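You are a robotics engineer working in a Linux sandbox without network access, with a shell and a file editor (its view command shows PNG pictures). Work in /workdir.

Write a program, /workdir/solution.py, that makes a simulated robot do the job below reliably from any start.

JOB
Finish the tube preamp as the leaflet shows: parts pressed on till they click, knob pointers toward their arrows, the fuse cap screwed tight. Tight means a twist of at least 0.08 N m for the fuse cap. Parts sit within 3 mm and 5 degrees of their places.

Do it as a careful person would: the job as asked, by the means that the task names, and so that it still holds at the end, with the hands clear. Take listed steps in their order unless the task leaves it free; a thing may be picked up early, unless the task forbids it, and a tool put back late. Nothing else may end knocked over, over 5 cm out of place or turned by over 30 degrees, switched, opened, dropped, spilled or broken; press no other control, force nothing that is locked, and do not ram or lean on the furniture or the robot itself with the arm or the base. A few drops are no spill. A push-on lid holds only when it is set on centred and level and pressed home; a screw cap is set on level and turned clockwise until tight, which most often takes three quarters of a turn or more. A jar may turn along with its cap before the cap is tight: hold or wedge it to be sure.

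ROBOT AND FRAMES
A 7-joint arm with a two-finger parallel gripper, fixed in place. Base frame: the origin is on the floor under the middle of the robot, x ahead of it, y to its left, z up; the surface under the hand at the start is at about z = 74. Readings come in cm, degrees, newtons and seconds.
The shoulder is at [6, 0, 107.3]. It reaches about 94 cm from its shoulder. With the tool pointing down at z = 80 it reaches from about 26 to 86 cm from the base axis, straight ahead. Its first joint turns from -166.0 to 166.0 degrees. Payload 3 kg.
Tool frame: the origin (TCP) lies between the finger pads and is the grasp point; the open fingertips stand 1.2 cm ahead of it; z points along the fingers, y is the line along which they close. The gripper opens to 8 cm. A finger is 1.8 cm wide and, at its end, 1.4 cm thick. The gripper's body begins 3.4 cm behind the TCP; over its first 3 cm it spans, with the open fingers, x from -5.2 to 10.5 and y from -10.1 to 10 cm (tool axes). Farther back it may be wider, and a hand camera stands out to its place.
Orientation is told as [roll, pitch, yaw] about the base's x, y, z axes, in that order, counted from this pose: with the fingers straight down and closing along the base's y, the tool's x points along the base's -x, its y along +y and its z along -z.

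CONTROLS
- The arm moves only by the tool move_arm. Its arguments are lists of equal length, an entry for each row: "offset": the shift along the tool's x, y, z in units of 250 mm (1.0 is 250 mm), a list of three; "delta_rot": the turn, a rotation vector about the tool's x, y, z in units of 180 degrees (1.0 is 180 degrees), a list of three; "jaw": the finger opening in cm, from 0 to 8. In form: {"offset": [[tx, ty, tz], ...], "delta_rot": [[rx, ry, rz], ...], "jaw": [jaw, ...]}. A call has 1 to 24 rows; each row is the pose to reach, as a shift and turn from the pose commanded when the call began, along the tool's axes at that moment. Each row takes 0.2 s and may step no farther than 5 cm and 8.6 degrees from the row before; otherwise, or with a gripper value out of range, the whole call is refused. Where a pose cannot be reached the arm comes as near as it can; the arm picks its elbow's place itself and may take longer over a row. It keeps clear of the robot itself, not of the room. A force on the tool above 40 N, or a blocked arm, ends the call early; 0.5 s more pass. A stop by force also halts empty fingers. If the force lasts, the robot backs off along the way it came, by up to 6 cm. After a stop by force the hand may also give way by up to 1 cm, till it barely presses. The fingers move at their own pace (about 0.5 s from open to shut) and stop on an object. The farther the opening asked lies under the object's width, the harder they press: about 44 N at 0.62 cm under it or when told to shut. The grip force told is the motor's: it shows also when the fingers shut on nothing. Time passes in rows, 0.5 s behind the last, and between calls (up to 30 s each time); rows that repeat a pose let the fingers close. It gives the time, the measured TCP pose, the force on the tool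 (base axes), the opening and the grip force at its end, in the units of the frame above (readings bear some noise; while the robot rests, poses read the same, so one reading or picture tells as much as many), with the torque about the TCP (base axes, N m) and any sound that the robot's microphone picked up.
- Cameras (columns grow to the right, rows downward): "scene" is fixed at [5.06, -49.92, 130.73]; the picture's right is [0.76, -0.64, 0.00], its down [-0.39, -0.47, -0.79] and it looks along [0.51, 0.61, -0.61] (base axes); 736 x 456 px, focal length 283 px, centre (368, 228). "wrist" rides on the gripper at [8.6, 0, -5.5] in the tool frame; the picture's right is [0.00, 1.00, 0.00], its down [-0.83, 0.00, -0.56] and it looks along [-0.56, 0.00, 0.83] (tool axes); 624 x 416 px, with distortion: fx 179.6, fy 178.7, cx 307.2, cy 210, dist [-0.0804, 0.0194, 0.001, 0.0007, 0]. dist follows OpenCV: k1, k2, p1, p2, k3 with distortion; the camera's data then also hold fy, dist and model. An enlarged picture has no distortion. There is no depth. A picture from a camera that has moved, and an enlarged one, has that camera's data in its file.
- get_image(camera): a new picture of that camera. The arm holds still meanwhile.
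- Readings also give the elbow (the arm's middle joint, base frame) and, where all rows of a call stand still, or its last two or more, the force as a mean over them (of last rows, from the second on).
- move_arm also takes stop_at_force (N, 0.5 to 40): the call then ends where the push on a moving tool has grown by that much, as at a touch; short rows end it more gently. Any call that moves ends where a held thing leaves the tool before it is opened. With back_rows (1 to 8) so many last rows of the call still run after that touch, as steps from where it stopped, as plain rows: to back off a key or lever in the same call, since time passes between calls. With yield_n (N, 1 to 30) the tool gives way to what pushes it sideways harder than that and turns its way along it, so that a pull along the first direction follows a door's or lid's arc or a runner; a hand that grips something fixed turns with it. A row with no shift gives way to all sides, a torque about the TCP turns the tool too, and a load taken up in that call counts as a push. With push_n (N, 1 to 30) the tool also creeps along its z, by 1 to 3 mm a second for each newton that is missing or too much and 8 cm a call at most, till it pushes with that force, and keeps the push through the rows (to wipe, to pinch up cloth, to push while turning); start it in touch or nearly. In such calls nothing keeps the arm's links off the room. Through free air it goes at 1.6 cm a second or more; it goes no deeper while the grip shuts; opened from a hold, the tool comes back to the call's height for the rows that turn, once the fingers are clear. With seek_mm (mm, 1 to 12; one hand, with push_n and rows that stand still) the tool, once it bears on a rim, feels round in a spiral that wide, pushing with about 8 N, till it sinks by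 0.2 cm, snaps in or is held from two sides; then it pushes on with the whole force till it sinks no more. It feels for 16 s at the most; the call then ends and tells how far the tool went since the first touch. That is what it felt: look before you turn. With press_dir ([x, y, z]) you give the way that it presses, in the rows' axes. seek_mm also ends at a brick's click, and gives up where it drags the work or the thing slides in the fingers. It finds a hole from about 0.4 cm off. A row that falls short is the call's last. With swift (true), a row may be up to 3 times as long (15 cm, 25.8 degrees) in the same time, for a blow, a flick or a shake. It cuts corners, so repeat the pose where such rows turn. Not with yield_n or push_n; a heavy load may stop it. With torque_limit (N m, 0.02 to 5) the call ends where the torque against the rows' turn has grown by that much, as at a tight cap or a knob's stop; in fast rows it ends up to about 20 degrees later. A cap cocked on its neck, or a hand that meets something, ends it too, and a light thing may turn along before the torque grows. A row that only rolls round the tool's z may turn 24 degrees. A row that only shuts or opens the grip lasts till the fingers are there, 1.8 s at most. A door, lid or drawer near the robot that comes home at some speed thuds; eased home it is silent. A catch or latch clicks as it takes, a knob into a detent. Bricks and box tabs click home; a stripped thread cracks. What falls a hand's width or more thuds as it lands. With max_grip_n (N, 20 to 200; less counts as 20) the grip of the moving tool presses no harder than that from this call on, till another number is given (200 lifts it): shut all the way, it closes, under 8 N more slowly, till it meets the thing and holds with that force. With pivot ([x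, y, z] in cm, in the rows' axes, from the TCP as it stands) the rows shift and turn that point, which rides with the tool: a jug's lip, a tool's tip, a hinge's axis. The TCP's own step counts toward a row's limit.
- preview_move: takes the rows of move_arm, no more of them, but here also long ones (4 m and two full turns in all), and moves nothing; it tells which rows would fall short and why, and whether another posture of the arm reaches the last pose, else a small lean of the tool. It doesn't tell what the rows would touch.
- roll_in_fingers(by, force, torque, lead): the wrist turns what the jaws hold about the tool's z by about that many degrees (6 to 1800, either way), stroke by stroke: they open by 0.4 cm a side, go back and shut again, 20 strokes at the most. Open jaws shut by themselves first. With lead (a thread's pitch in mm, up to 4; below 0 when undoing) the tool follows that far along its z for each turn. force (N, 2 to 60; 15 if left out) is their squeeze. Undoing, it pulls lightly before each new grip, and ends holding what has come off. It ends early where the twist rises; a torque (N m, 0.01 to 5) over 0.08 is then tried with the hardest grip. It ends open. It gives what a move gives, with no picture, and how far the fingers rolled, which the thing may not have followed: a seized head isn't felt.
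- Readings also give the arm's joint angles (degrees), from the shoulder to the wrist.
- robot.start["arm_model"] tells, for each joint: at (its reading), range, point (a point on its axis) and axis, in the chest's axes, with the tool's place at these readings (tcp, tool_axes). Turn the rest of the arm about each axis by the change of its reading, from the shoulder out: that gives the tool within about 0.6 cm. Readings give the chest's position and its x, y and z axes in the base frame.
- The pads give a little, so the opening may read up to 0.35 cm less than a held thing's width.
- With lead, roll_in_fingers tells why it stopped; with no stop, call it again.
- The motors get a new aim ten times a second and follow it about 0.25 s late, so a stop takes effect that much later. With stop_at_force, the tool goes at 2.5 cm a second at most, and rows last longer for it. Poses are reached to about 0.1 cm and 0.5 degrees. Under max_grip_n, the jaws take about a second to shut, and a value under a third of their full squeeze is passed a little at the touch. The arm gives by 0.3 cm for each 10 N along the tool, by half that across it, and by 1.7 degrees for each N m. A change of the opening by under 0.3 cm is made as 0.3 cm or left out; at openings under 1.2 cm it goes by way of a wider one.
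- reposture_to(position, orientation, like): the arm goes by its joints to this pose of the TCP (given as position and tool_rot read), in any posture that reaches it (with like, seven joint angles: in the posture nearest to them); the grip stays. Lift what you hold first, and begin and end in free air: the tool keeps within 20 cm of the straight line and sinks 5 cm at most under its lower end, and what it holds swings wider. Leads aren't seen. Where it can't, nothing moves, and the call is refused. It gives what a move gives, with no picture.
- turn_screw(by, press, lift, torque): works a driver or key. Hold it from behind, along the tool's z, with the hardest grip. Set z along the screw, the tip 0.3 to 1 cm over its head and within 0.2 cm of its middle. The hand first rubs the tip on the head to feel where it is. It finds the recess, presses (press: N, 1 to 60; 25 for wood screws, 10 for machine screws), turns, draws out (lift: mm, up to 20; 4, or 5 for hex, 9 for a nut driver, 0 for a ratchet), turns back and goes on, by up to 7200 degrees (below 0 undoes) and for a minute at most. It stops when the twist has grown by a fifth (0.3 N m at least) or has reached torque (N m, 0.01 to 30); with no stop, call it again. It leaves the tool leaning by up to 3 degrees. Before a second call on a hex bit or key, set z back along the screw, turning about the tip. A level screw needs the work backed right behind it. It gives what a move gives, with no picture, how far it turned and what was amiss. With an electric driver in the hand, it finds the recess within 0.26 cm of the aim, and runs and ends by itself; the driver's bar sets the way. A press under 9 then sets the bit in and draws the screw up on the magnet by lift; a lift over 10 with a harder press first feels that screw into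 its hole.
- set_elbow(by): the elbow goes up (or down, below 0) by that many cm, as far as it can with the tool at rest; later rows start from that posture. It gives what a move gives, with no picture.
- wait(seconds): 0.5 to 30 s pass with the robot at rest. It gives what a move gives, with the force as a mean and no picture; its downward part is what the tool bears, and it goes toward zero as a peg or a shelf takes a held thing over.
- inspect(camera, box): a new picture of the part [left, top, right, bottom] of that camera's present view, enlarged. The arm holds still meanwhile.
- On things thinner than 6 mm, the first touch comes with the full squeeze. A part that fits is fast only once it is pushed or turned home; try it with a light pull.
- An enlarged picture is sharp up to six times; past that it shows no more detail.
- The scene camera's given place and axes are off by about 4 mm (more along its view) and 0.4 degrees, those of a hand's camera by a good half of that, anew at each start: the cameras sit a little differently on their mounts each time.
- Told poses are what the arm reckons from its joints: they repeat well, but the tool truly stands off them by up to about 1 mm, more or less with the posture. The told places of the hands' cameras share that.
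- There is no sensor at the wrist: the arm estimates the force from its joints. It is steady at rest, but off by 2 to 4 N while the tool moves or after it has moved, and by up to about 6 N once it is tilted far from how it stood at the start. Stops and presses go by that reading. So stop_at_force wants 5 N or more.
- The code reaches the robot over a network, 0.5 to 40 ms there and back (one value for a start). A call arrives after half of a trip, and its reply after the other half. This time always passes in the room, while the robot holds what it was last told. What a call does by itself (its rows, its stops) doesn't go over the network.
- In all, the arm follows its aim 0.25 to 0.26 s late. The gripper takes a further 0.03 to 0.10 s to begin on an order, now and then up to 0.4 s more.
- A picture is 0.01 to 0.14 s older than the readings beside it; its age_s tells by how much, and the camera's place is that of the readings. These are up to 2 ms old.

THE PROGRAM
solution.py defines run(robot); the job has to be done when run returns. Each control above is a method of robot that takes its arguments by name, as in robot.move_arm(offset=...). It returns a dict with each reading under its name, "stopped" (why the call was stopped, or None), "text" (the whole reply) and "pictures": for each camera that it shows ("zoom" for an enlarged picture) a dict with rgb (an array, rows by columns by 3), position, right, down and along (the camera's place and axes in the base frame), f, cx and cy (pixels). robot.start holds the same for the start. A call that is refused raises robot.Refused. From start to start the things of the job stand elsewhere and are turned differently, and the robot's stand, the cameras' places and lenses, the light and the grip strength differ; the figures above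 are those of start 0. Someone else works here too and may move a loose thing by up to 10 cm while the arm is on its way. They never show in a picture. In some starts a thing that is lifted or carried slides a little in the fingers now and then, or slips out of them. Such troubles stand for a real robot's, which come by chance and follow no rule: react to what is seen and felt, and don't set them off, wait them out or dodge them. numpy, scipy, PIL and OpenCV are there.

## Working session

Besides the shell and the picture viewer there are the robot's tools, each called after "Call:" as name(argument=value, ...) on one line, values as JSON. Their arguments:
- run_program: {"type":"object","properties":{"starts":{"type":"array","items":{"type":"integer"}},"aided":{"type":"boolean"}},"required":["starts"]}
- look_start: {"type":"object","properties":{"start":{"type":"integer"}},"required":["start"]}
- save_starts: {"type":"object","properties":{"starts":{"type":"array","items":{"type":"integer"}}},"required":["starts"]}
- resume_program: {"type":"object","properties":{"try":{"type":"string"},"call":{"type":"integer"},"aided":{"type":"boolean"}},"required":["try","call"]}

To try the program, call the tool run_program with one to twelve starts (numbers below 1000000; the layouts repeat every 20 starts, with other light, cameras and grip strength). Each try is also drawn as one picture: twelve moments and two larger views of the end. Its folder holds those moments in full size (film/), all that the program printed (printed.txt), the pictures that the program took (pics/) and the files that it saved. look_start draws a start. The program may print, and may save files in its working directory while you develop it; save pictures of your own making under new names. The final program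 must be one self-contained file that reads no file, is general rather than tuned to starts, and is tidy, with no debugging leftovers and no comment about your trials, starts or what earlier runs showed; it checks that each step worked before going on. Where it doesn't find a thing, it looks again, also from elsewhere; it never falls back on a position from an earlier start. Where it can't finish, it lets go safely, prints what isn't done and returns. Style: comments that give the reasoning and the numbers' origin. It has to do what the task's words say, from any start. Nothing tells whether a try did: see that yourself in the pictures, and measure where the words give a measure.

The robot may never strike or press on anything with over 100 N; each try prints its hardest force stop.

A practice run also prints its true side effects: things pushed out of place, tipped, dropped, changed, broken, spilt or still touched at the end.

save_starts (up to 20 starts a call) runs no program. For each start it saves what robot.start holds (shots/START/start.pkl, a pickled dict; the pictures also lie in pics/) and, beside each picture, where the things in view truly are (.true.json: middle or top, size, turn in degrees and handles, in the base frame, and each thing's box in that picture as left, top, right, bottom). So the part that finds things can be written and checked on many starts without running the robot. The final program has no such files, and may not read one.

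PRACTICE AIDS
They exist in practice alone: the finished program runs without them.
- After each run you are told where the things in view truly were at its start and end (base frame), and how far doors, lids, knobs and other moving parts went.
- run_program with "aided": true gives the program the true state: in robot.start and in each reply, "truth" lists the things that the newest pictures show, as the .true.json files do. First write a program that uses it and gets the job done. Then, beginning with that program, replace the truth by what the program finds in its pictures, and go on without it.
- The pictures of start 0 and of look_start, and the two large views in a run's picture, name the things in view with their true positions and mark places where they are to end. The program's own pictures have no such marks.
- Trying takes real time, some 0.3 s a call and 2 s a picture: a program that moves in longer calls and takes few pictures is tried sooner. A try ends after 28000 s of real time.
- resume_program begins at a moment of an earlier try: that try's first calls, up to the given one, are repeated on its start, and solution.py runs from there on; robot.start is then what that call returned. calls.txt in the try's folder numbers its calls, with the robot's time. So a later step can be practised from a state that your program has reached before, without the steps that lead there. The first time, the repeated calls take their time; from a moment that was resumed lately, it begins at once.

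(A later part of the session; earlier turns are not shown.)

```bash
cd /workdir; wc -l src/*.py dev/*.py; ls
```

```text
   173 src/10_geometry.py
   207 src/20_vision.py
   228 src/30_shapes.py
   292 src/40_finding.py
   214 src/50_arm.py
   392 src/60_planning.py
   262 src/70_looking.py
   312 src/80_job.py
    36 dev/base.py
     5 dev/build.py
     4 dev/crops.py
    19 dev/data.py
    76 dev/exp1.py
    86 dev/exp2.py
    32 dev/exp_drop.py
    22 dev/exp_knob.py
    30 dev/exp_scatter.py
   245 dev/exphead.py
    21 dev/hands.py
    21 dev/ident.py
    20 dev/joint.py
    58 dev/kin.py
    28 dev/knobs.py
    39 dev/lib.py
    10 dev/mont.py
    14 dev/plot.py
    38 dev/run_survey.py
    25 dev/slide2.py
    27 dev/slide3.py
    22 dev/slides.py
    31 dev/sor0.py
    76 dev/survey.py
     8 dev/t1.py
    29 dev/test_deck.py
    19 dev/test_ident.py
    24 dev/test_pin.py
    40 dev/test_plan.py
    15 dev/test_scan.py
    20 dev/test_seat.py
    27 dev/test_slide.py
    25 dev/test_squat.py
    11 dev/test_wood.py
    67 dev/trace.py
    81 dev/vis0.py
  3431 total
dev
pics
runs
shots
solution.py
src
start0
```

```bash
cd /workdir; cat src/10_geometry.py src/20_vision.py src/30_shapes.py
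```

```text
"""Finishes the tube preamp in the leaflet's order.

The wrist camera finds the chassis, the trays and the parts by fitting their outlines to its
pictures. A planner picks grips that clear everything found. Parts that lie on their side are
first stood up on the mat; each is then taken from above, measured in the fingers, set into
its socket and pressed till it clicks.

Lengths are in cm, angles in degrees, forces in N. A pose is a 4 x 4 matrix.
"""
from copy import copy
from dataclasses import dataclass, replace
from functools import cached_property

import cv2
import numpy as np
from scipy.spatial.transform import Rotation

# ---------------------------------------------------------------------------------------------
# Geometry
# ---------------------------------------------------------------------------------------------

X, Y, Z = np.eye(3)
DOWN = np.diag([-1.0, 1.0, -1.0])  # the tool's axes at roll = pitch = yaw = 0


def length(v):
    return np.linalg.norm(v, axis=-1)


def unit(v):
    return v / np.maximum(length(v), 1e-9)[..., None]


def wrap(angle):
    return (angle + 180) % 360 - 180


def angle_of(cosine):
    return np.degrees(np.arccos(np.clip(cosine, -1, 1)))


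def bearing_of(v):
    """The direction of vectors as seen from above, counted from x toward y."""
    return np.degrees(np.arctan2(v[..., 1], v[..., 0]))


def spin(axis, angle):
    """Rotation matrices about an axis, for one angle or an array of them."""
    vectors = np.asarray(angle, float)[..., None] * axis
    matrices = Rotation.from_rotvec(vectors.reshape(-1, 3), degrees=True).as_matrix()
    return matrices.reshape(vectors.shape + (3,))


def pose(rotation=np.eye(3), place=(0, 0, 0)):
    """Poses from rotations and places, which are broadcast against each other."""
    shape = np.broadcast_shapes(np.shape(rotation)[:-2], np.shape(place)[:-1])
    out = np.tile(np.eye(4), shape + (1, 1))
    out[..., :3, :3], out[..., :3, 3] = rotation, place
    return out


def shifted(poses, by):
    return pose(poses[..., :3, :3], poses[..., :3, 3] + by)


def at_least(frame, height):
    return shifted(frame, Z * max(height - frame[2, 3], 0))


def carry(poses, points):
    """Points (n x 3) given in the poses' frames, in the frame that the poses are given in."""
    return points @ np.swapaxes(poses[..., :3, :3], -1, -2) + poses[..., None, :3, 3]


def point_of(poses, point):
    return poses[..., :3, :3] @ np.asarray(point, float) + poses[..., :3, 3]


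def turn_between(start, end):
    """The rotation vectors, in the start's axes, that lead from one pose to others."""
    change = np.swapaxes(start[..., :3, :3], -1, -2) @ end[..., :3, :3]
    return Rotation.from_matrix(change).as_rotvec(degrees=True)


def swing(start, end):
    """The shortest rotation that takes one unit vector to another."""
    axis = np.cross(start, end)
    if length(axis) < 1e-6:
        axis = np.cross(start, X if abs(start[0]) < 0.9 else Y)
    return spin(unit(axis), angle_of(start @ end))


def grid(*axes):
    """Every combination of the given values, one to a row."""
    return np.stack(np.meshgrid(*axes, indexing="ij"), -1).reshape(-1, len(axes)).astype(float)


@dataclass
class Solid:
    """A box, or the cylinder along z that fits into it, about the origin of its frame."""
    frame: np.ndarray
    half: np.ndarray
    is_round: bool = False

    def at(self, frame):
        return Solid(frame @ self.frame, self.half, self.is_round)

    def distance(self, points):
        """The signed distance of points from the surface."""
        local = np.abs((points - self.frame[:3, 3]) @ self.frame[:3, :3])
        x, y, z = np.moveaxis(local, -1, 0)
        if self.is_round:
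            over = [np.hypot(x, y) - self.half[0], z - self.half[2]]
        else:
            over = [x - self.half[0], y - self.half[1], z - self.half[2]]
        outside = np.sqrt(sum(np.maximum(d, 0) ** 2 for d in over))
        return outside + np.minimum(np.maximum.reduce(over), 0)

    def skin(self, spacing):
        """Points on the surface, about `spacing` apart."""
        counts = 2 * np.ceil(self.half / spacing).astype(int) + 1
        cube = grid(*[np.linspace(-1, 1, n) for n in counts])
        cube = cube[np.abs(cube).max(1) == 1]
        if self.is_round:
            cube[:, :2] = unit(cube[:, :2]) * np.abs(cube[:, :2]).max(1, keepdims=True)
        return carry(self.frame, cube * self.half)

    def hides(self, points, eye):
        """Whether the lines of sight from the points to the eye pass through this solid.

        The first 0.1 of each line is left out, so that an edge is not hidden by its own body.
        """
        start = (points - self.frame[:3, 3]) @ self.frame[:3, :3]
        way = (eye - points) @ self.frame[:3, :3] + 1e-9
        cuts = np.array([-self.half - start, self.half - start]) / way
        enter = np.maximum(cuts.min(0).max(1), 0.1 / length(way))
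        leave = np.minimum(cuts.max(0).min(1), 1)
        if not self.is_round:
            return enter < leave
        nearest = -(start[:, :2] * way[:, :2]).sum(1) / (way[:, :2] ** 2).sum(1)
        nearest = start + np.clip(nearest, enter, leave)[:, None] * way
        return (enter < leave) & (length(nearest[:, :2]) < self.half[0])


def box(x, y, z):
    """The box between the given bounds."""
    low, high = np.array([x, y, z], float).T
    return Solid(pose(place=(low + high) / 2), (high - low) / 2)


def post(x, y, radius, z):
    """An upright cylinder between the bounds z."""
    half = np.array([radius, radius, (z[1] - z[0]) / 2])
    return Solid(pose(place=(x, y, (z[0] + z[1]) / 2)), half, True)


def clearance(solids, points, enough):
    """The least distance from the solids of each group of points (the last axis but one).

    Distances are followed only up to `enough`, so that groups can be skipped by their bounds.
    """
    groups = points.reshape((-1,) + points.shape[-2:])
    columns = np.ascontiguousarray(groups.transpose(2, 0, 1))
    low, high = columns.min(2).T, columns.max(2).T
    middles = np.reshape([solid.frame[:3, 3] for solid in solids], (-1, 1, 3))
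    extents = np.reshape([np.abs(solid.frame[:3, :3]) @ solid.half for solid in solids], (-1, 1, 3))
    gaps = (np.maximum(low - middles, middles - high) - extents).max(2)
    least = np.full(len(groups), float(enough))
    for index in np.flatnonzero((gaps < enough).any(1)):
        near = gaps[index] < np.maximum(least, 0)
        if near.any():
            least[near] = np.minimum(least[near], solids[index].distance(groups[near]).min(1))
    return least.reshape(points.shape[:-2])
# ---------------------------------------------------------------------------------------------
# Fitting outlines to pictures
# ---------------------------------------------------------------------------------------------

# An outline is an array with a row for each point: place (3), tangent (3), style, weight.
# The style says what a picture shows there: any step in colour, a step that is lighter on the
# left or on the right of the tangent, or a thin light line.
STEP, LIGHT_LEFT, LIGHT_RIGHT, STROKE = 0, 1, -1, 2

FAINT = 0.025  # a step in tone that counts half: about three times the cameras' grain

# How far the wrist camera may sit off its told place (cm) and axes (degrees), by the manual.
MOUNT_SPREAD = np.array([0.12, 0.12, 0.3, 0.15, 0.15, 0.15])


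def ring(x, y, z, radius, style=STEP, count=24):
    out = spin(Z, np.arange(count) * 360 / count)[:, :, 0]
    return np.c_[[x, y, z] + radius * out, np.cross(Z, out), np.full(count, style), np.ones(count)]


def line(start, end, style=STEP, count=12):
    way = np.subtract(end, start, dtype=float)
    points = start + (np.arange(count)[:, None] + 0.5) / count * way
    return np.c_[points, np.tile(unit(way), (count, 1)), np.full(count, style), np.ones(count)]


def rectangle(x, y, z, style=STEP, inset=0.0):
    """A level rectangle, run anticlockwise, without the `inset` next to each corner."""
    corners = np.array([[x[0], y[0], z], [x[1], y[0], z], [x[1], y[1], z], [x[0], y[1], z]])
    return np.vstack([line(a + inset * unit(b - a), b - inset * unit(b - a), style, 16)
                      for a, b in zip(corners, np.roll(corners, -1, 0))])


def shade_and_hues(tone):
    red, green, blue = np.moveaxis(np.asarray(tone, np.float32), -1, 0)
    lightness = (red + green + blue) / 3 + 1e-3
    return np.stack([np.log(lightness + 0.05), (red - blue) / lightness,
                     (green - (red + blue) / 2) / lightness], -1)


class View:
    """A picture without distortion, and where it was taken from.

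    `mount` corrects the camera's told place and axes; all wrist views share one such array.
    `hand` holds the solids of the robot's own hand, which hide what lies behind them.
    `light` is the factor by which the light and the camera tint each channel's tone.
    """

    def __init__(self, picture, mount, hand=(), light=1.0):
        # The square root evens out the grain between dark and light places.
        tone = np.sqrt(picture["rgb"].astype(np.float32) / 255)
        self.tone = cv2.GaussianBlur(tone, (0, 0), 0.9)
        self.told_eye = np.array(picture["position"], float)
        self.told_axes = Rotation.from_matrix(
            [picture["right"], picture["down"], picture["along"]]).as_matrix()
        self.focal = picture["f"]
        self.centre = np.array([picture["cx"], picture["cy"]]) - 0.5  # told from pixel corners
        self.mount, self.hand, self.light = mount, list(hand), light
        self.tints = {}

    @property
    def eye(self):
        return self.told_eye + self.mount[:3] @ self.told_axes

    @property
    def axes(self):
        return Rotation.from_rotvec(self.mount[3:], degrees=True).as_matrix() @ self.told_axes

    @property
    def scale(self):
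        """Pixels to the cm, on the bench in the middle of the picture."""
        return self.focal * abs(self.axes[2, 2] / (self.eye[2] - TABLE))

    @cached_property
    def plain(self):
        """This view without its thin light lines: the mat's grid mimics a dark part's edges."""
        size = 2 * int(0.14 * self.scale) + 3
        plain = copy(self)
        plain.tints = {}
        plain.tone = cv2.morphologyEx(self.tone, cv2.MORPH_OPEN,
                                      cv2.getStructuringElement(cv2.MORPH_ELLIPSE, (size, size)))
        return plain

    def project(self, points):
        seen = (points - self.eye) @ self.axes.T
        return self.centre + self.focal * seen[..., :2] / np.maximum(seen[..., 2:], 0.1)

    def contains(self, pixels):
        height, width = self.tone.shape[:2]
        return ((pixels > 2) & (pixels < (width - 3, height - 3))).all(-1)

    def shows(self, points, solids=()):
        """Whether the points are in the picture, and hidden neither by solids nor the hand."""
        shown, eye = self.contains(self.project(points)), self.eye
        for solid in [*solids, *self.hand]:
            shown &= ~solid.hides(points, eye)
        return shown

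    def sample(self, pixels, image=None):
        """The tone, or another image of the same size, at any array of pixel places."""
        image = self.tone if image is None else image
        count = pixels.size // 2
        rows = np.zeros((count // 1024 + 1, 1024, 2), np.float32)  # remap wants a modest 2-D map
        rows.reshape(-1, 2)[:count] = pixels.reshape(-1, 2)
        values = cv2.remap(image, rows, None, cv2.INTER_LINEAR, borderMode=cv2.BORDER_REPLICATE)
        return values.reshape(-1, image.shape[2])[:count].reshape(*pixels.shape[:-1], image.shape[2])

    def tint(self, tone, gloss):
        """An image of how nearly (0 to 1) each pixel has a tone.

        Shade changes the lightness by a fifth or so, and the hues for each unit of it hardly at
        all: by what the grain leaves, and by a part of their own strength. Reflections change
        all three by the factor `gloss` more.
        """
        if tone not in self.tints:
            known = shade_and_hues(tone)
            strength = max(length(known[1:]) - 0.1, 0)
            leeway = np.array([0.2, 0.05, 0.014]) + strength * np.array([0.25, 0.35, 0.15])
            seen = shade_and_hues(cv2.GaussianBlur(self.tone, (0, 0), 1.3) / self.light)
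            miss = (((seen - known) / leeway / gloss) ** 2).sum(-1, keepdims=True)
            self.tints[tone] = np.float32(np.exp(-miss))
        return self.tints[tone]

    def edges_near(self, outline, reach):
        """Looks across the outline for the nearest clear edge, within about `reach` cm.

        Returns the normals in the picture, how far along them the edges lie, how well each
        counts (0 to 1), and the reach in pixels.
        """
        points, style = outline[:, :3], outline[:, 6:7]
        pixels = self.project(points)
        tangent = unit(self.project(points + 0.01 * outline[:, 3:6]) - pixels)
        normal = tangent[:, ::-1] * (1, -1)
        width = max(reach * self.focal / np.median(length(points - self.eye)), 0.9)
        steps = np.arange(-int(2.5 * width) - 3, int(2.5 * width) + 4.0)
        across = pixels[:, None] + steps[:, None] * normal[:, None]
        strip = sum(self.sample(across + k * tangent[:, None]) for k in (-1.5, 0, 1.5)) / 3
        rise = strip[:, 3:-1] - strip[:, 1:-3]
        ridge = (2 * strip[:, 2:-2] - strip[:, 4:] - strip[:, :-4]).mean(2)
        signed = np.maximum(np.where(style == STROKE, ridge, style * rise.mean(2)), 0)
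        strength = np.where(style == STEP, np.sqrt((rise ** 2).mean(2)), signed)
        before, here, after = strength[:, :-2], strength[:, 1:-1], strength[:, 2:]
        bend = np.minimum(before - 2 * here + after, -1e-9)
        offset = steps[3:-3] + np.clip((before - after) / (2 * bend), -0.5, 0.5)
        worth = ((here >= before) & (here > after)) * here ** 2 / (here ** 2 + FAINT ** 2)
        worth = worth * np.exp(-(offset / width) ** 2 / 2)
        best = np.arange(len(worth)), worth.argmax(1)
        return normal, offset[best], worth[best], width


def visible_outline(shape, frame, view, solids):
    """The outline of a shape at a pose, as far as the view can show it."""
    rows = shape.outline(point_of(np.linalg.inv(frame), view.eye))
    rows = np.c_[carry(frame, rows[:, :3]), rows[:, 3:6] @ frame[:3, :3].T, rows[:, 6:]]
    return rows[view.shows(rows[:, :3], solids)]


def fit(shape, frame, views, spread, reaches, solids=(), about=None, calibrate=False):
    """Moves a shape till its outline lies on the views' edges (Gauss-Newton with a prior).

    `spread` is how far it may be off in shift and turn, along and about the axes of the pose
    `about` (the base's axes at the shape's middle, if left out). There is a round for each of
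    the shrinking `reaches`. With `calibrate`, the camera's mount is corrected as well.
    Returns the pose, and the share of the outline that met an edge in the last round.
    """
    about = pose(place=point_of(frame, shape.middle)) if about is None else about
    pivot, axes = about[:3, 3], about[:3, :3]
    stiffness = np.r_[spread, MOUNT_SPREAD * calibrate + 1e-6] ** -2.0
    moved, first_mount = np.zeros(6), views[0].mount.copy()
    for reach in reaches:
        matrix = np.diag(stiffness)
        pull = -stiffness * np.r_[moved, views[0].mount - first_mount]
        met = total = 0.0
        for view in views:
            rows = visible_outline(shape, frame, view, solids)
            if len(rows) == 0:
                continue
            normal, offset, worth, width = view.edges_near(rows, reach)
            seen = (rows[:, :3] - view.eye) @ view.axes.T
            # The pixels that each point moves along its normal for a cm, in the camera's axes.
            slope = np.c_[normal, -(normal * seen[:, :2]).sum(1) / seen[:, 2]]
            slope *= view.focal / seen[:, 2:]
            shift = slope @ view.axes
            turn = np.radians(np.cross(rows[:, :3] - pivot, shift))
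            jacobian = np.c_[shift @ axes, turn @ axes, -slope, np.radians(np.cross(seen, slope))]
            weighted = jacobian.T * worth * rows[:, 7] / width ** 2
            matrix += weighted @ jacobian
            pull += weighted @ offset
            met, total = met + worth @ rows[:, 7], total + rows[:, 7].sum()
        step = np.linalg.solve(matrix, pull)
        moved += step[:6]
        rotation = Rotation.from_rotvec(axes @ step[3:6], degrees=True).as_matrix()
        frame = pose(rotation, pivot + axes @ step[:3] - rotation @ pivot) @ frame
        pivot = pivot + axes @ step[:3]
        if calibrate:
            views[0].mount += step[6:]
    # A shape of which next to nothing shows has not been found.
    return frame, met / max(total, 25)


def plan_view(views, points):
    """The mean tone that the views show at points, and whether any of them shows each."""
    total, count = 0.0, 0.0
    for view in views:
        shown = view.shows(points)[:, None]
        total, count = total + shown * view.sample(view.project(points)), count + shown
    return total / np.maximum(count, 1), count[:, 0] > 0
# ---------------------------------------------------------------------------------------------
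# What the things look like. Sizes and tones were measured in the cameras' pictures, and the
# heights of the flat tops by touch.
# ---------------------------------------------------------------------------------------------

TABLE = 74.0  # the height of the bench top; the fixtures' frames lie in it
DECK = 4.8  # the top of the chassis
TRAY_FLOOR, TRAY_RIM, RACK = 0.5, 1.1, 1.9

WOOD, BEECH, TEAL = (0.72, 0.65, 0.54), (0.69, 0.58, 0.47), (0.43, 0.53, 0.51)
BLACK, DARK, GREY = (0.27, 0.27, 0.27), (0.36, 0.36, 0.36), (0.55, 0.55, 0.55)
PALE, WHITE = (0.67, 0.67, 0.68), (0.79, 0.76, 0.72)
ORANGE, RED, BLUE = (0.74, 0.51, 0.32), (0.74, 0.42, 0.38), (0.45, 0.54, 0.68)
GLASS, BROWN, CHARCOAL = (0.546, 0.528, 0.488), (0.35, 0.31, 0.29), (0.42, 0.41, 0.39)


@dataclass(eq=False)
class Fixture:
    """A thing that stands flat on the bench, or the bench itself.

    `patches` (x bounds, y bounds, tone) paint it as seen from above, at the height `level`.
    """
    name: str
    level: float
    patches: list
    edges: list
    solids: list
    middle = np.zeros(3)

    def outline(self, eye):
        return np.vstack(self.edges)


def square(x, y, half, tone):
    return (x - half, x + half), (y - half, y + half), tone


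def tray(name, tone, racks, stains=()):
    """A tray of 25 x 15 with a rim 0.6 thick, and wooden racks in it."""
    rims = [box((-12.5, 12.5), y, (0, TRAY_RIM)) for y in ((-7.5, -6.9), (6.9, 7.5))]
    rims += [box(x, (-7.5, 7.5), (0, TRAY_RIM)) for x in ((-12.5, -11.9), (11.9, 12.5))]
    return Fixture(
        name, RACK - 0.4,
        [((-12.5, 12.5), (-7.5, 7.5), tone), *[(x, y, BEECH) for x, y in racks], *stains],
        [rectangle((-12.5, 12.5), (-7.5, 7.5), TRAY_RIM - 0.2, inset=1),
         *[rectangle(x, y, RACK, inset=0.2) for x, y in racks]],
        [box((-12.5, 12.5), (-7.5, 7.5), (0, TRAY_FLOOR)), *rims,
         *[box(x, y, (0, RACK)) for x, y in racks]])


TUBE_TRAY = tray("tube tray", DARK, [((-10.2, 9.2), (1.3, 5.7))])
FITTINGS_TRAY = tray("fittings tray", PALE, [((5.1, 9.9), (-6, 5.9)), ((-10, -7), (-4.9, -1.9))],
                     [square(-7, 3.2, 1.2, BLUE), square(0, 3.2, 1.2, RED),
                      square(7.5, 3.2, 1.5, ORANGE), square(-1, -3.4, 1.1, DARK),
                      square(7.5, -3.4, 1.4, DARK)])

# The bench's x runs toward the wall. The mat is a mere print; the bin, the two trays of patch
# leads and the cloth belong to the bench's furniture and are only kept clear of.
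MAT = (-36, 2), (-15, 31)
WORK_AREA = (-29, -1), (-42, 36)  # clear of that furniture, and of the front edge at -40.5
BIN = (-9.7, 20.7), (44.3, 67.7)
LEAD_TRAYS = [((15.5, 38.5), (24.5, 41.5)), ((15.5, 38.5), (-48.5, -23.5))]
BENCH = Fixture(
    "bench", 0.0,
    [((-40, 40), (-68, 68), WOOD), (*MAT, DARK), (*BIN, TEAL), ((19, 40), (-21, 21), WHITE),
     *[(x, y, GREY) for x, y in LEAD_TRAYS], ((-12, 12), (18, 32), DARK),
     ((-12, 12), (-32, -18), PALE), ((-13, 7), (-10, 10), TEAL), ((-5, 12), (-65, -50), ORANGE)],
    [rectangle(*MAT, 0, LIGHT_RIGHT), line((-40.5, -68, 0), (-40.5, 68, 0), count=24),
     *[rectangle(x, y, 0.5, inset=1) for x, y in LEAD_TRAYS]],
    [box((-40.5, 40.5), (-68, 68), (-4, 0)), box((40.5, 50), (-150, 150), (-4, 150)),
     box(*BIN, (0, 9.5)), box((-8, 15), (-68, -47), (0, 7)),
     *[box(x, y, (0, 0.9)) for x, y in LEAD_TRAYS],
     *[box((17, 38), (y[0] + 1.8, y[1] - 1.8), (0, 1.6)) for _, y in LEAD_TRAYS]])

# The leaflet is 42 wide and leans back by 27 degrees from its foot, which is its frame's y axis.
LEAFLET = Fixture(
    "leaflet", 0.2,
    [((-2.5, 1.5), (-23, 23), WOOD), ((0, 1.5), (-21, 21), WHITE)],
    [line((0, -21, 0.2), (0, 21, 0.2), count=30)],
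    [box((-0.1, 12), (-21.2, 21.2), (-6, 30)).at(pose(spin(Y, 27)))])

# Sockets in the chassis frame, whose y runs toward the back, where the dials' arrows are.
V1, V2, V3, V4, INPUT = (-10, 0), (-4, 0), (2, 0), (0, 5.3), (-7, 5.3)
HOLDER, GAIN, LEVEL = (9.5, -4), (-8.5, -5), (-0.5, -5)

# Bare, level spots: three on the deck, and one on the power transformer.
PERCHES = [(-11.8, -6.5, DECK), (-11.8, 6.5, DECK), (4.5, -6.5, DECK), (10.5, 4.3, DECK + 5)]


def dial(x, y):
    """The 13 ticks that are printed round a knob's shaft."""
    middle = np.array([x, y, DECK])
    return [line(middle + 1.68 * out, middle + 1.88 * out, STROKE, 2)
            for out in spin(Z, np.linspace(-135, 135, 13)) @ Y]


POWER_TRANSFORMER = box((6.2, 13), (1, 7.6), (0, DECK + 5))
CHASSIS = Fixture(
    "chassis", DECK,
    [((-15.5, 15.5), (-10.3, 10.3), GREY), ((-13.4, 13.4), (-8.2, 8.2), TEAL),
     square(9.5, 4.3, 2.9, BLACK), square(*HOLDER, 0.9, BLACK),
     *[square(*at, 1.5, BROWN) for at in (INPUT, V4)],
     *[square(*at, 1.3, WHITE) for at in (V1, V2, V3)]],
    [rectangle((-13.36, 13.36), (-8.17, 8.17), DECK, inset=0.5) * ([1] * 7 + [0.3]),
     *[ring(*at, DECK + 1.06, radius, style) for at in (V1, V2, V3)
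       for radius, style in ((1.14, LIGHT_LEFT), (0.64, LIGHT_RIGHT))],
     *[ring(*at, DECK + 1.35, radius, style) for at in (INPUT, V4)
       for radius, style in ((1.565, STEP), (0.99, LIGHT_RIGHT))],
     ring(*HOLDER, DECK + 1.8, 0.67, LIGHT_LEFT), ring(*HOLDER, DECK + 1.8, 0.32, LIGHT_RIGHT, 16),
     *dial(*GAIN), *dial(*LEVEL)],
    [box((-13.5, 13.5), (-8.25, 8.25), (0, DECK)), POWER_TRANSFORMER,
     *[post(*at, 1.2, (0, DECK + 1.06)) for at in (V1, V2, V3)],
     *[post(*at, 1.6, (0, DECK + 1.35)) for at in (INPUT, V4)],
     post(*HOLDER, 0.7, (0, DECK + 1.8)), *[post(*at, 0.5, (0, DECK + 1.4)) for at in (GAIN, LEVEL)]])


@dataclass(eq=False)
class Kind:
    """A kind of part: a body of revolution about its z axis, with its foot at the origin."""
    name: str
    profile: list  # (height, radius) from the foot to the top, without the pins
    rings: list  # (height, radius, style) of the circles that show on its surface
    paint: tuple  # its own tone and the heights between which it has it; None for a shiny part
    holds: tuple  # the heights at which the fingers may take it, the best first
    rim: float  # the height of its foot over the deck where it meets its socket
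    home: float  # the same, once it is home
    pins: tuple = (0, 0)  # their length and the radius of their circle
    taper: float = 0.0  # the angle by which its top dips when it lies on its side
    gloss: float = 1.0  # by how much reflections widen the range of its tone
    pointer: bool = False  # whether a white stripe runs along +y on its top

    def __post_init__(self):
        self.heights, self.radii = np.array(self.profile, float).T
        self.height, self.radius = self.heights[-1], self.radii.max()
        self.middle, self.squat = Z * self.height / 2, self.height < 4
        self.solids = [post(0, 0, max(r0, r1), (h0, h1))
                       for (h0, r0), (h1, r1) in zip(self.profile, self.profile[1:]) if h1 > h0]
        if self.pins[0]:
            self.solids.append(post(0, 0, self.pins[1], (0, self.pins[0])))
        self.skin = np.vstack([solid.skin(1.2) for solid in self.solids])
        self.width = 2 * float(self.radius_at(min(self.holds) - 0.2))
        # The fingertips stand 1.2 ahead of the grasp point, and have to pass a lying part's axis
        # by a little: this is how far the grasp point may stay short of it.
        self.short = max(0.9, 1.3 - self.radius)

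    def prepared(self, views):
        return [view.plain for view in views] if self is FUSE_CAP else views

    def radius_at(self, height):
        rising = self.heights + 1e-4 * np.arange(len(self.heights))
        return np.interp(height, rising, self.radii, 0, 0)

    def outline(self, eye):
        """The silhouette and the rings that an eye sees; both are in the part's frame."""
        corners = np.c_[self.heights, self.radii]
        runs = np.diff(corners, axis=0)
        normals = unit(np.c_[-runs[:, 1], runs[:, 0]])  # along the axis, and outward
        bearing, away = bearing_of(eye), max(length(eye[:2]), 1e-6)
        rows = [ring(0, 0, *mark) for mark in self.rings]
        # A corner of the profile is on the silhouette where just one of its faces shows.
        for (height, radius), faces in zip(corners[1:-1], zip(normals, normals[1:])):
            circle = ring(0, 0, height, radius)
            sight = eye - circle[:, :3]
            outward = (sight[:, :2] * circle[:, :2]).sum(1) / radius
            below, above = (n[0] * sight[:, 2] + n[1] * outward > 0 for n in faces)
            rows.append(circle[below != above] * ([1] * 7 + [min(radius, 1)]))
        # A face is on it along the two lines where the sight grazes it.
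        for corner, run, normal in zip(corners, runs, normals):
            count = int(run[0] / 0.22)
            if count == 0:
                continue
            height, radius = (corner + run * (np.arange(count)[:, None] + 0.5) / count).T
            cosine = (radius + normal[0] * (height - eye[2]) / normal[1]) / away
            for side in (1, -1):
                out = spin(Z, bearing + side * angle_of(cosine)) @ X
                rows.append(np.c_[radius[:, None] * out + height[:, None] * Z,
                                  unit(run[1] * out + run[0] * Z), np.full(count, STEP),
                                  np.ones(count)][np.abs(cosine) < 0.95])
        rows = np.vstack(rows)
        # Points are dropped where their line of sight runs through the body.
        steps = np.array([0.15, 0.3, 0.6, 1, 1.5, 2.2, 3, 4, 5.5])[:, None]
        sight = rows[:, None, :3] + steps * unit(eye - rows[:, :3])[:, None]
        return rows[(length(sight[..., :2]) > self.radius_at(sight[..., 2]) - 0.04).all(1)]


def dome(height, radius, top):
    angles = np.radians([0, 25, 50, 75, 90])
    return list(zip(height + (top - height) * np.sin(angles), radius * np.cos(angles)))


def knob(name, tone):
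    return Kind(name, [(0, 0), (0, 1.45), (0.3, 1.45), (0.3, 1.1), (2, 1.03), (2, 0)],
                [(0.3, 1.45, STEP), (2, 1.03, STEP)], (tone, 0.6, 1.8),
                holds=(1.9, 2.4, 1.55), rim=1.4, home=0.2, taper=12, pointer=True)


TRANSFORMER = Kind(
    "transformer",
    [(1.1, 0), (1.1, 1.6), (1.9, 1.6), (1.9, 1.71), (6, 1.71), (6.25, 1.58), (6.4, 1.25), (6.4, 0)],
    [(1.9, 1.71, STEP)], (ORANGE, 2.6, 5.8),
    holds=(5.3, 4.2), rim=1.35, home=0.26, pins=(1.1, 0.9))
LARGE_TUBE = Kind(
    "large tube", [(1.1, 0), (1.1, 1.59), (3.05, 1.59), (3.05, 1.49), *dome(7.05, 1.49, 8.45)],
    [(3.05, 1.5, STEP), (7.05, 1.49, STEP)], (GLASS, 3.8, 6.4),
    holds=(6.3, 5), rim=1.35, home=0.26, pins=(1.1, 0.9))
SMALL_TUBE = Kind(
    "small tube", [(0.7, 0), (0.7, 1.05), *dome(4.35, 1.05, 5.3)],
    [(4.35, 1.05, STEP), (1.52, 1.02, STROKE), (4, 1.02, STROKE)], (GLASS, 1.2, 4),
    holds=(3.7, 4.1, 3.1, 2.4), rim=1.06, home=0.36, pins=(0.7, 0.57))
SHIELD = Kind(
    "shield", [(0, 0), (0, 1.32), (5.55, 1.32), (5.55, 0)],
    [(5.55, 1.32, LIGHT_LEFT), (5.8, 0.915, LIGHT_RIGHT), (1.4, 1.34, STROKE), (4.7, 1.34, STROKE)],
    None, holds=(4.7, 3.8, 2.8), rim=1.06, home=0.13)
FUSE = Kind(
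    "fuse", [(0, 0), (0, 0.3), (3.2, 0.3), (3.2, 0)],
    [(3.2, 0.3, STEP), (2.58, 0.3, STEP), (0.62, 0.3, STEP)], None,
    holds=(3.3, 2.6), rim=1.8, home=0.0)
FUSE_CAP = Kind(
    "fuse cap", [(0, 0), (0, 1.11), (3.15, 1.11), (3.15, 0)], [], (CHARCOAL, 0.5, 2.8),
    holds=(2.6, 1.9), rim=1.8, home=0.55, gloss=2.5)
GAIN_KNOB, LEVEL_KNOB = knob("gain knob", RED), knob("level knob", BLUE)
POINTER = Fixture("pointer", 2, [],
                  [line((x, 0.12, 2), (x, 0.92, 2), count=30) for x in (-0.12, 0.12)], [])

# The leaflet's steps.
STEPS = [(TRANSFORMER, INPUT), (LARGE_TUBE, V4),
         *[(kind, socket) for kind in (SMALL_TUBE, SHIELD) for socket in (V1, V2, V3)],
         (FUSE, HOLDER), (FUSE_CAP, HOLDER), (GAIN_KNOB, GAIN), (LEVEL_KNOB, LEVEL)]
```

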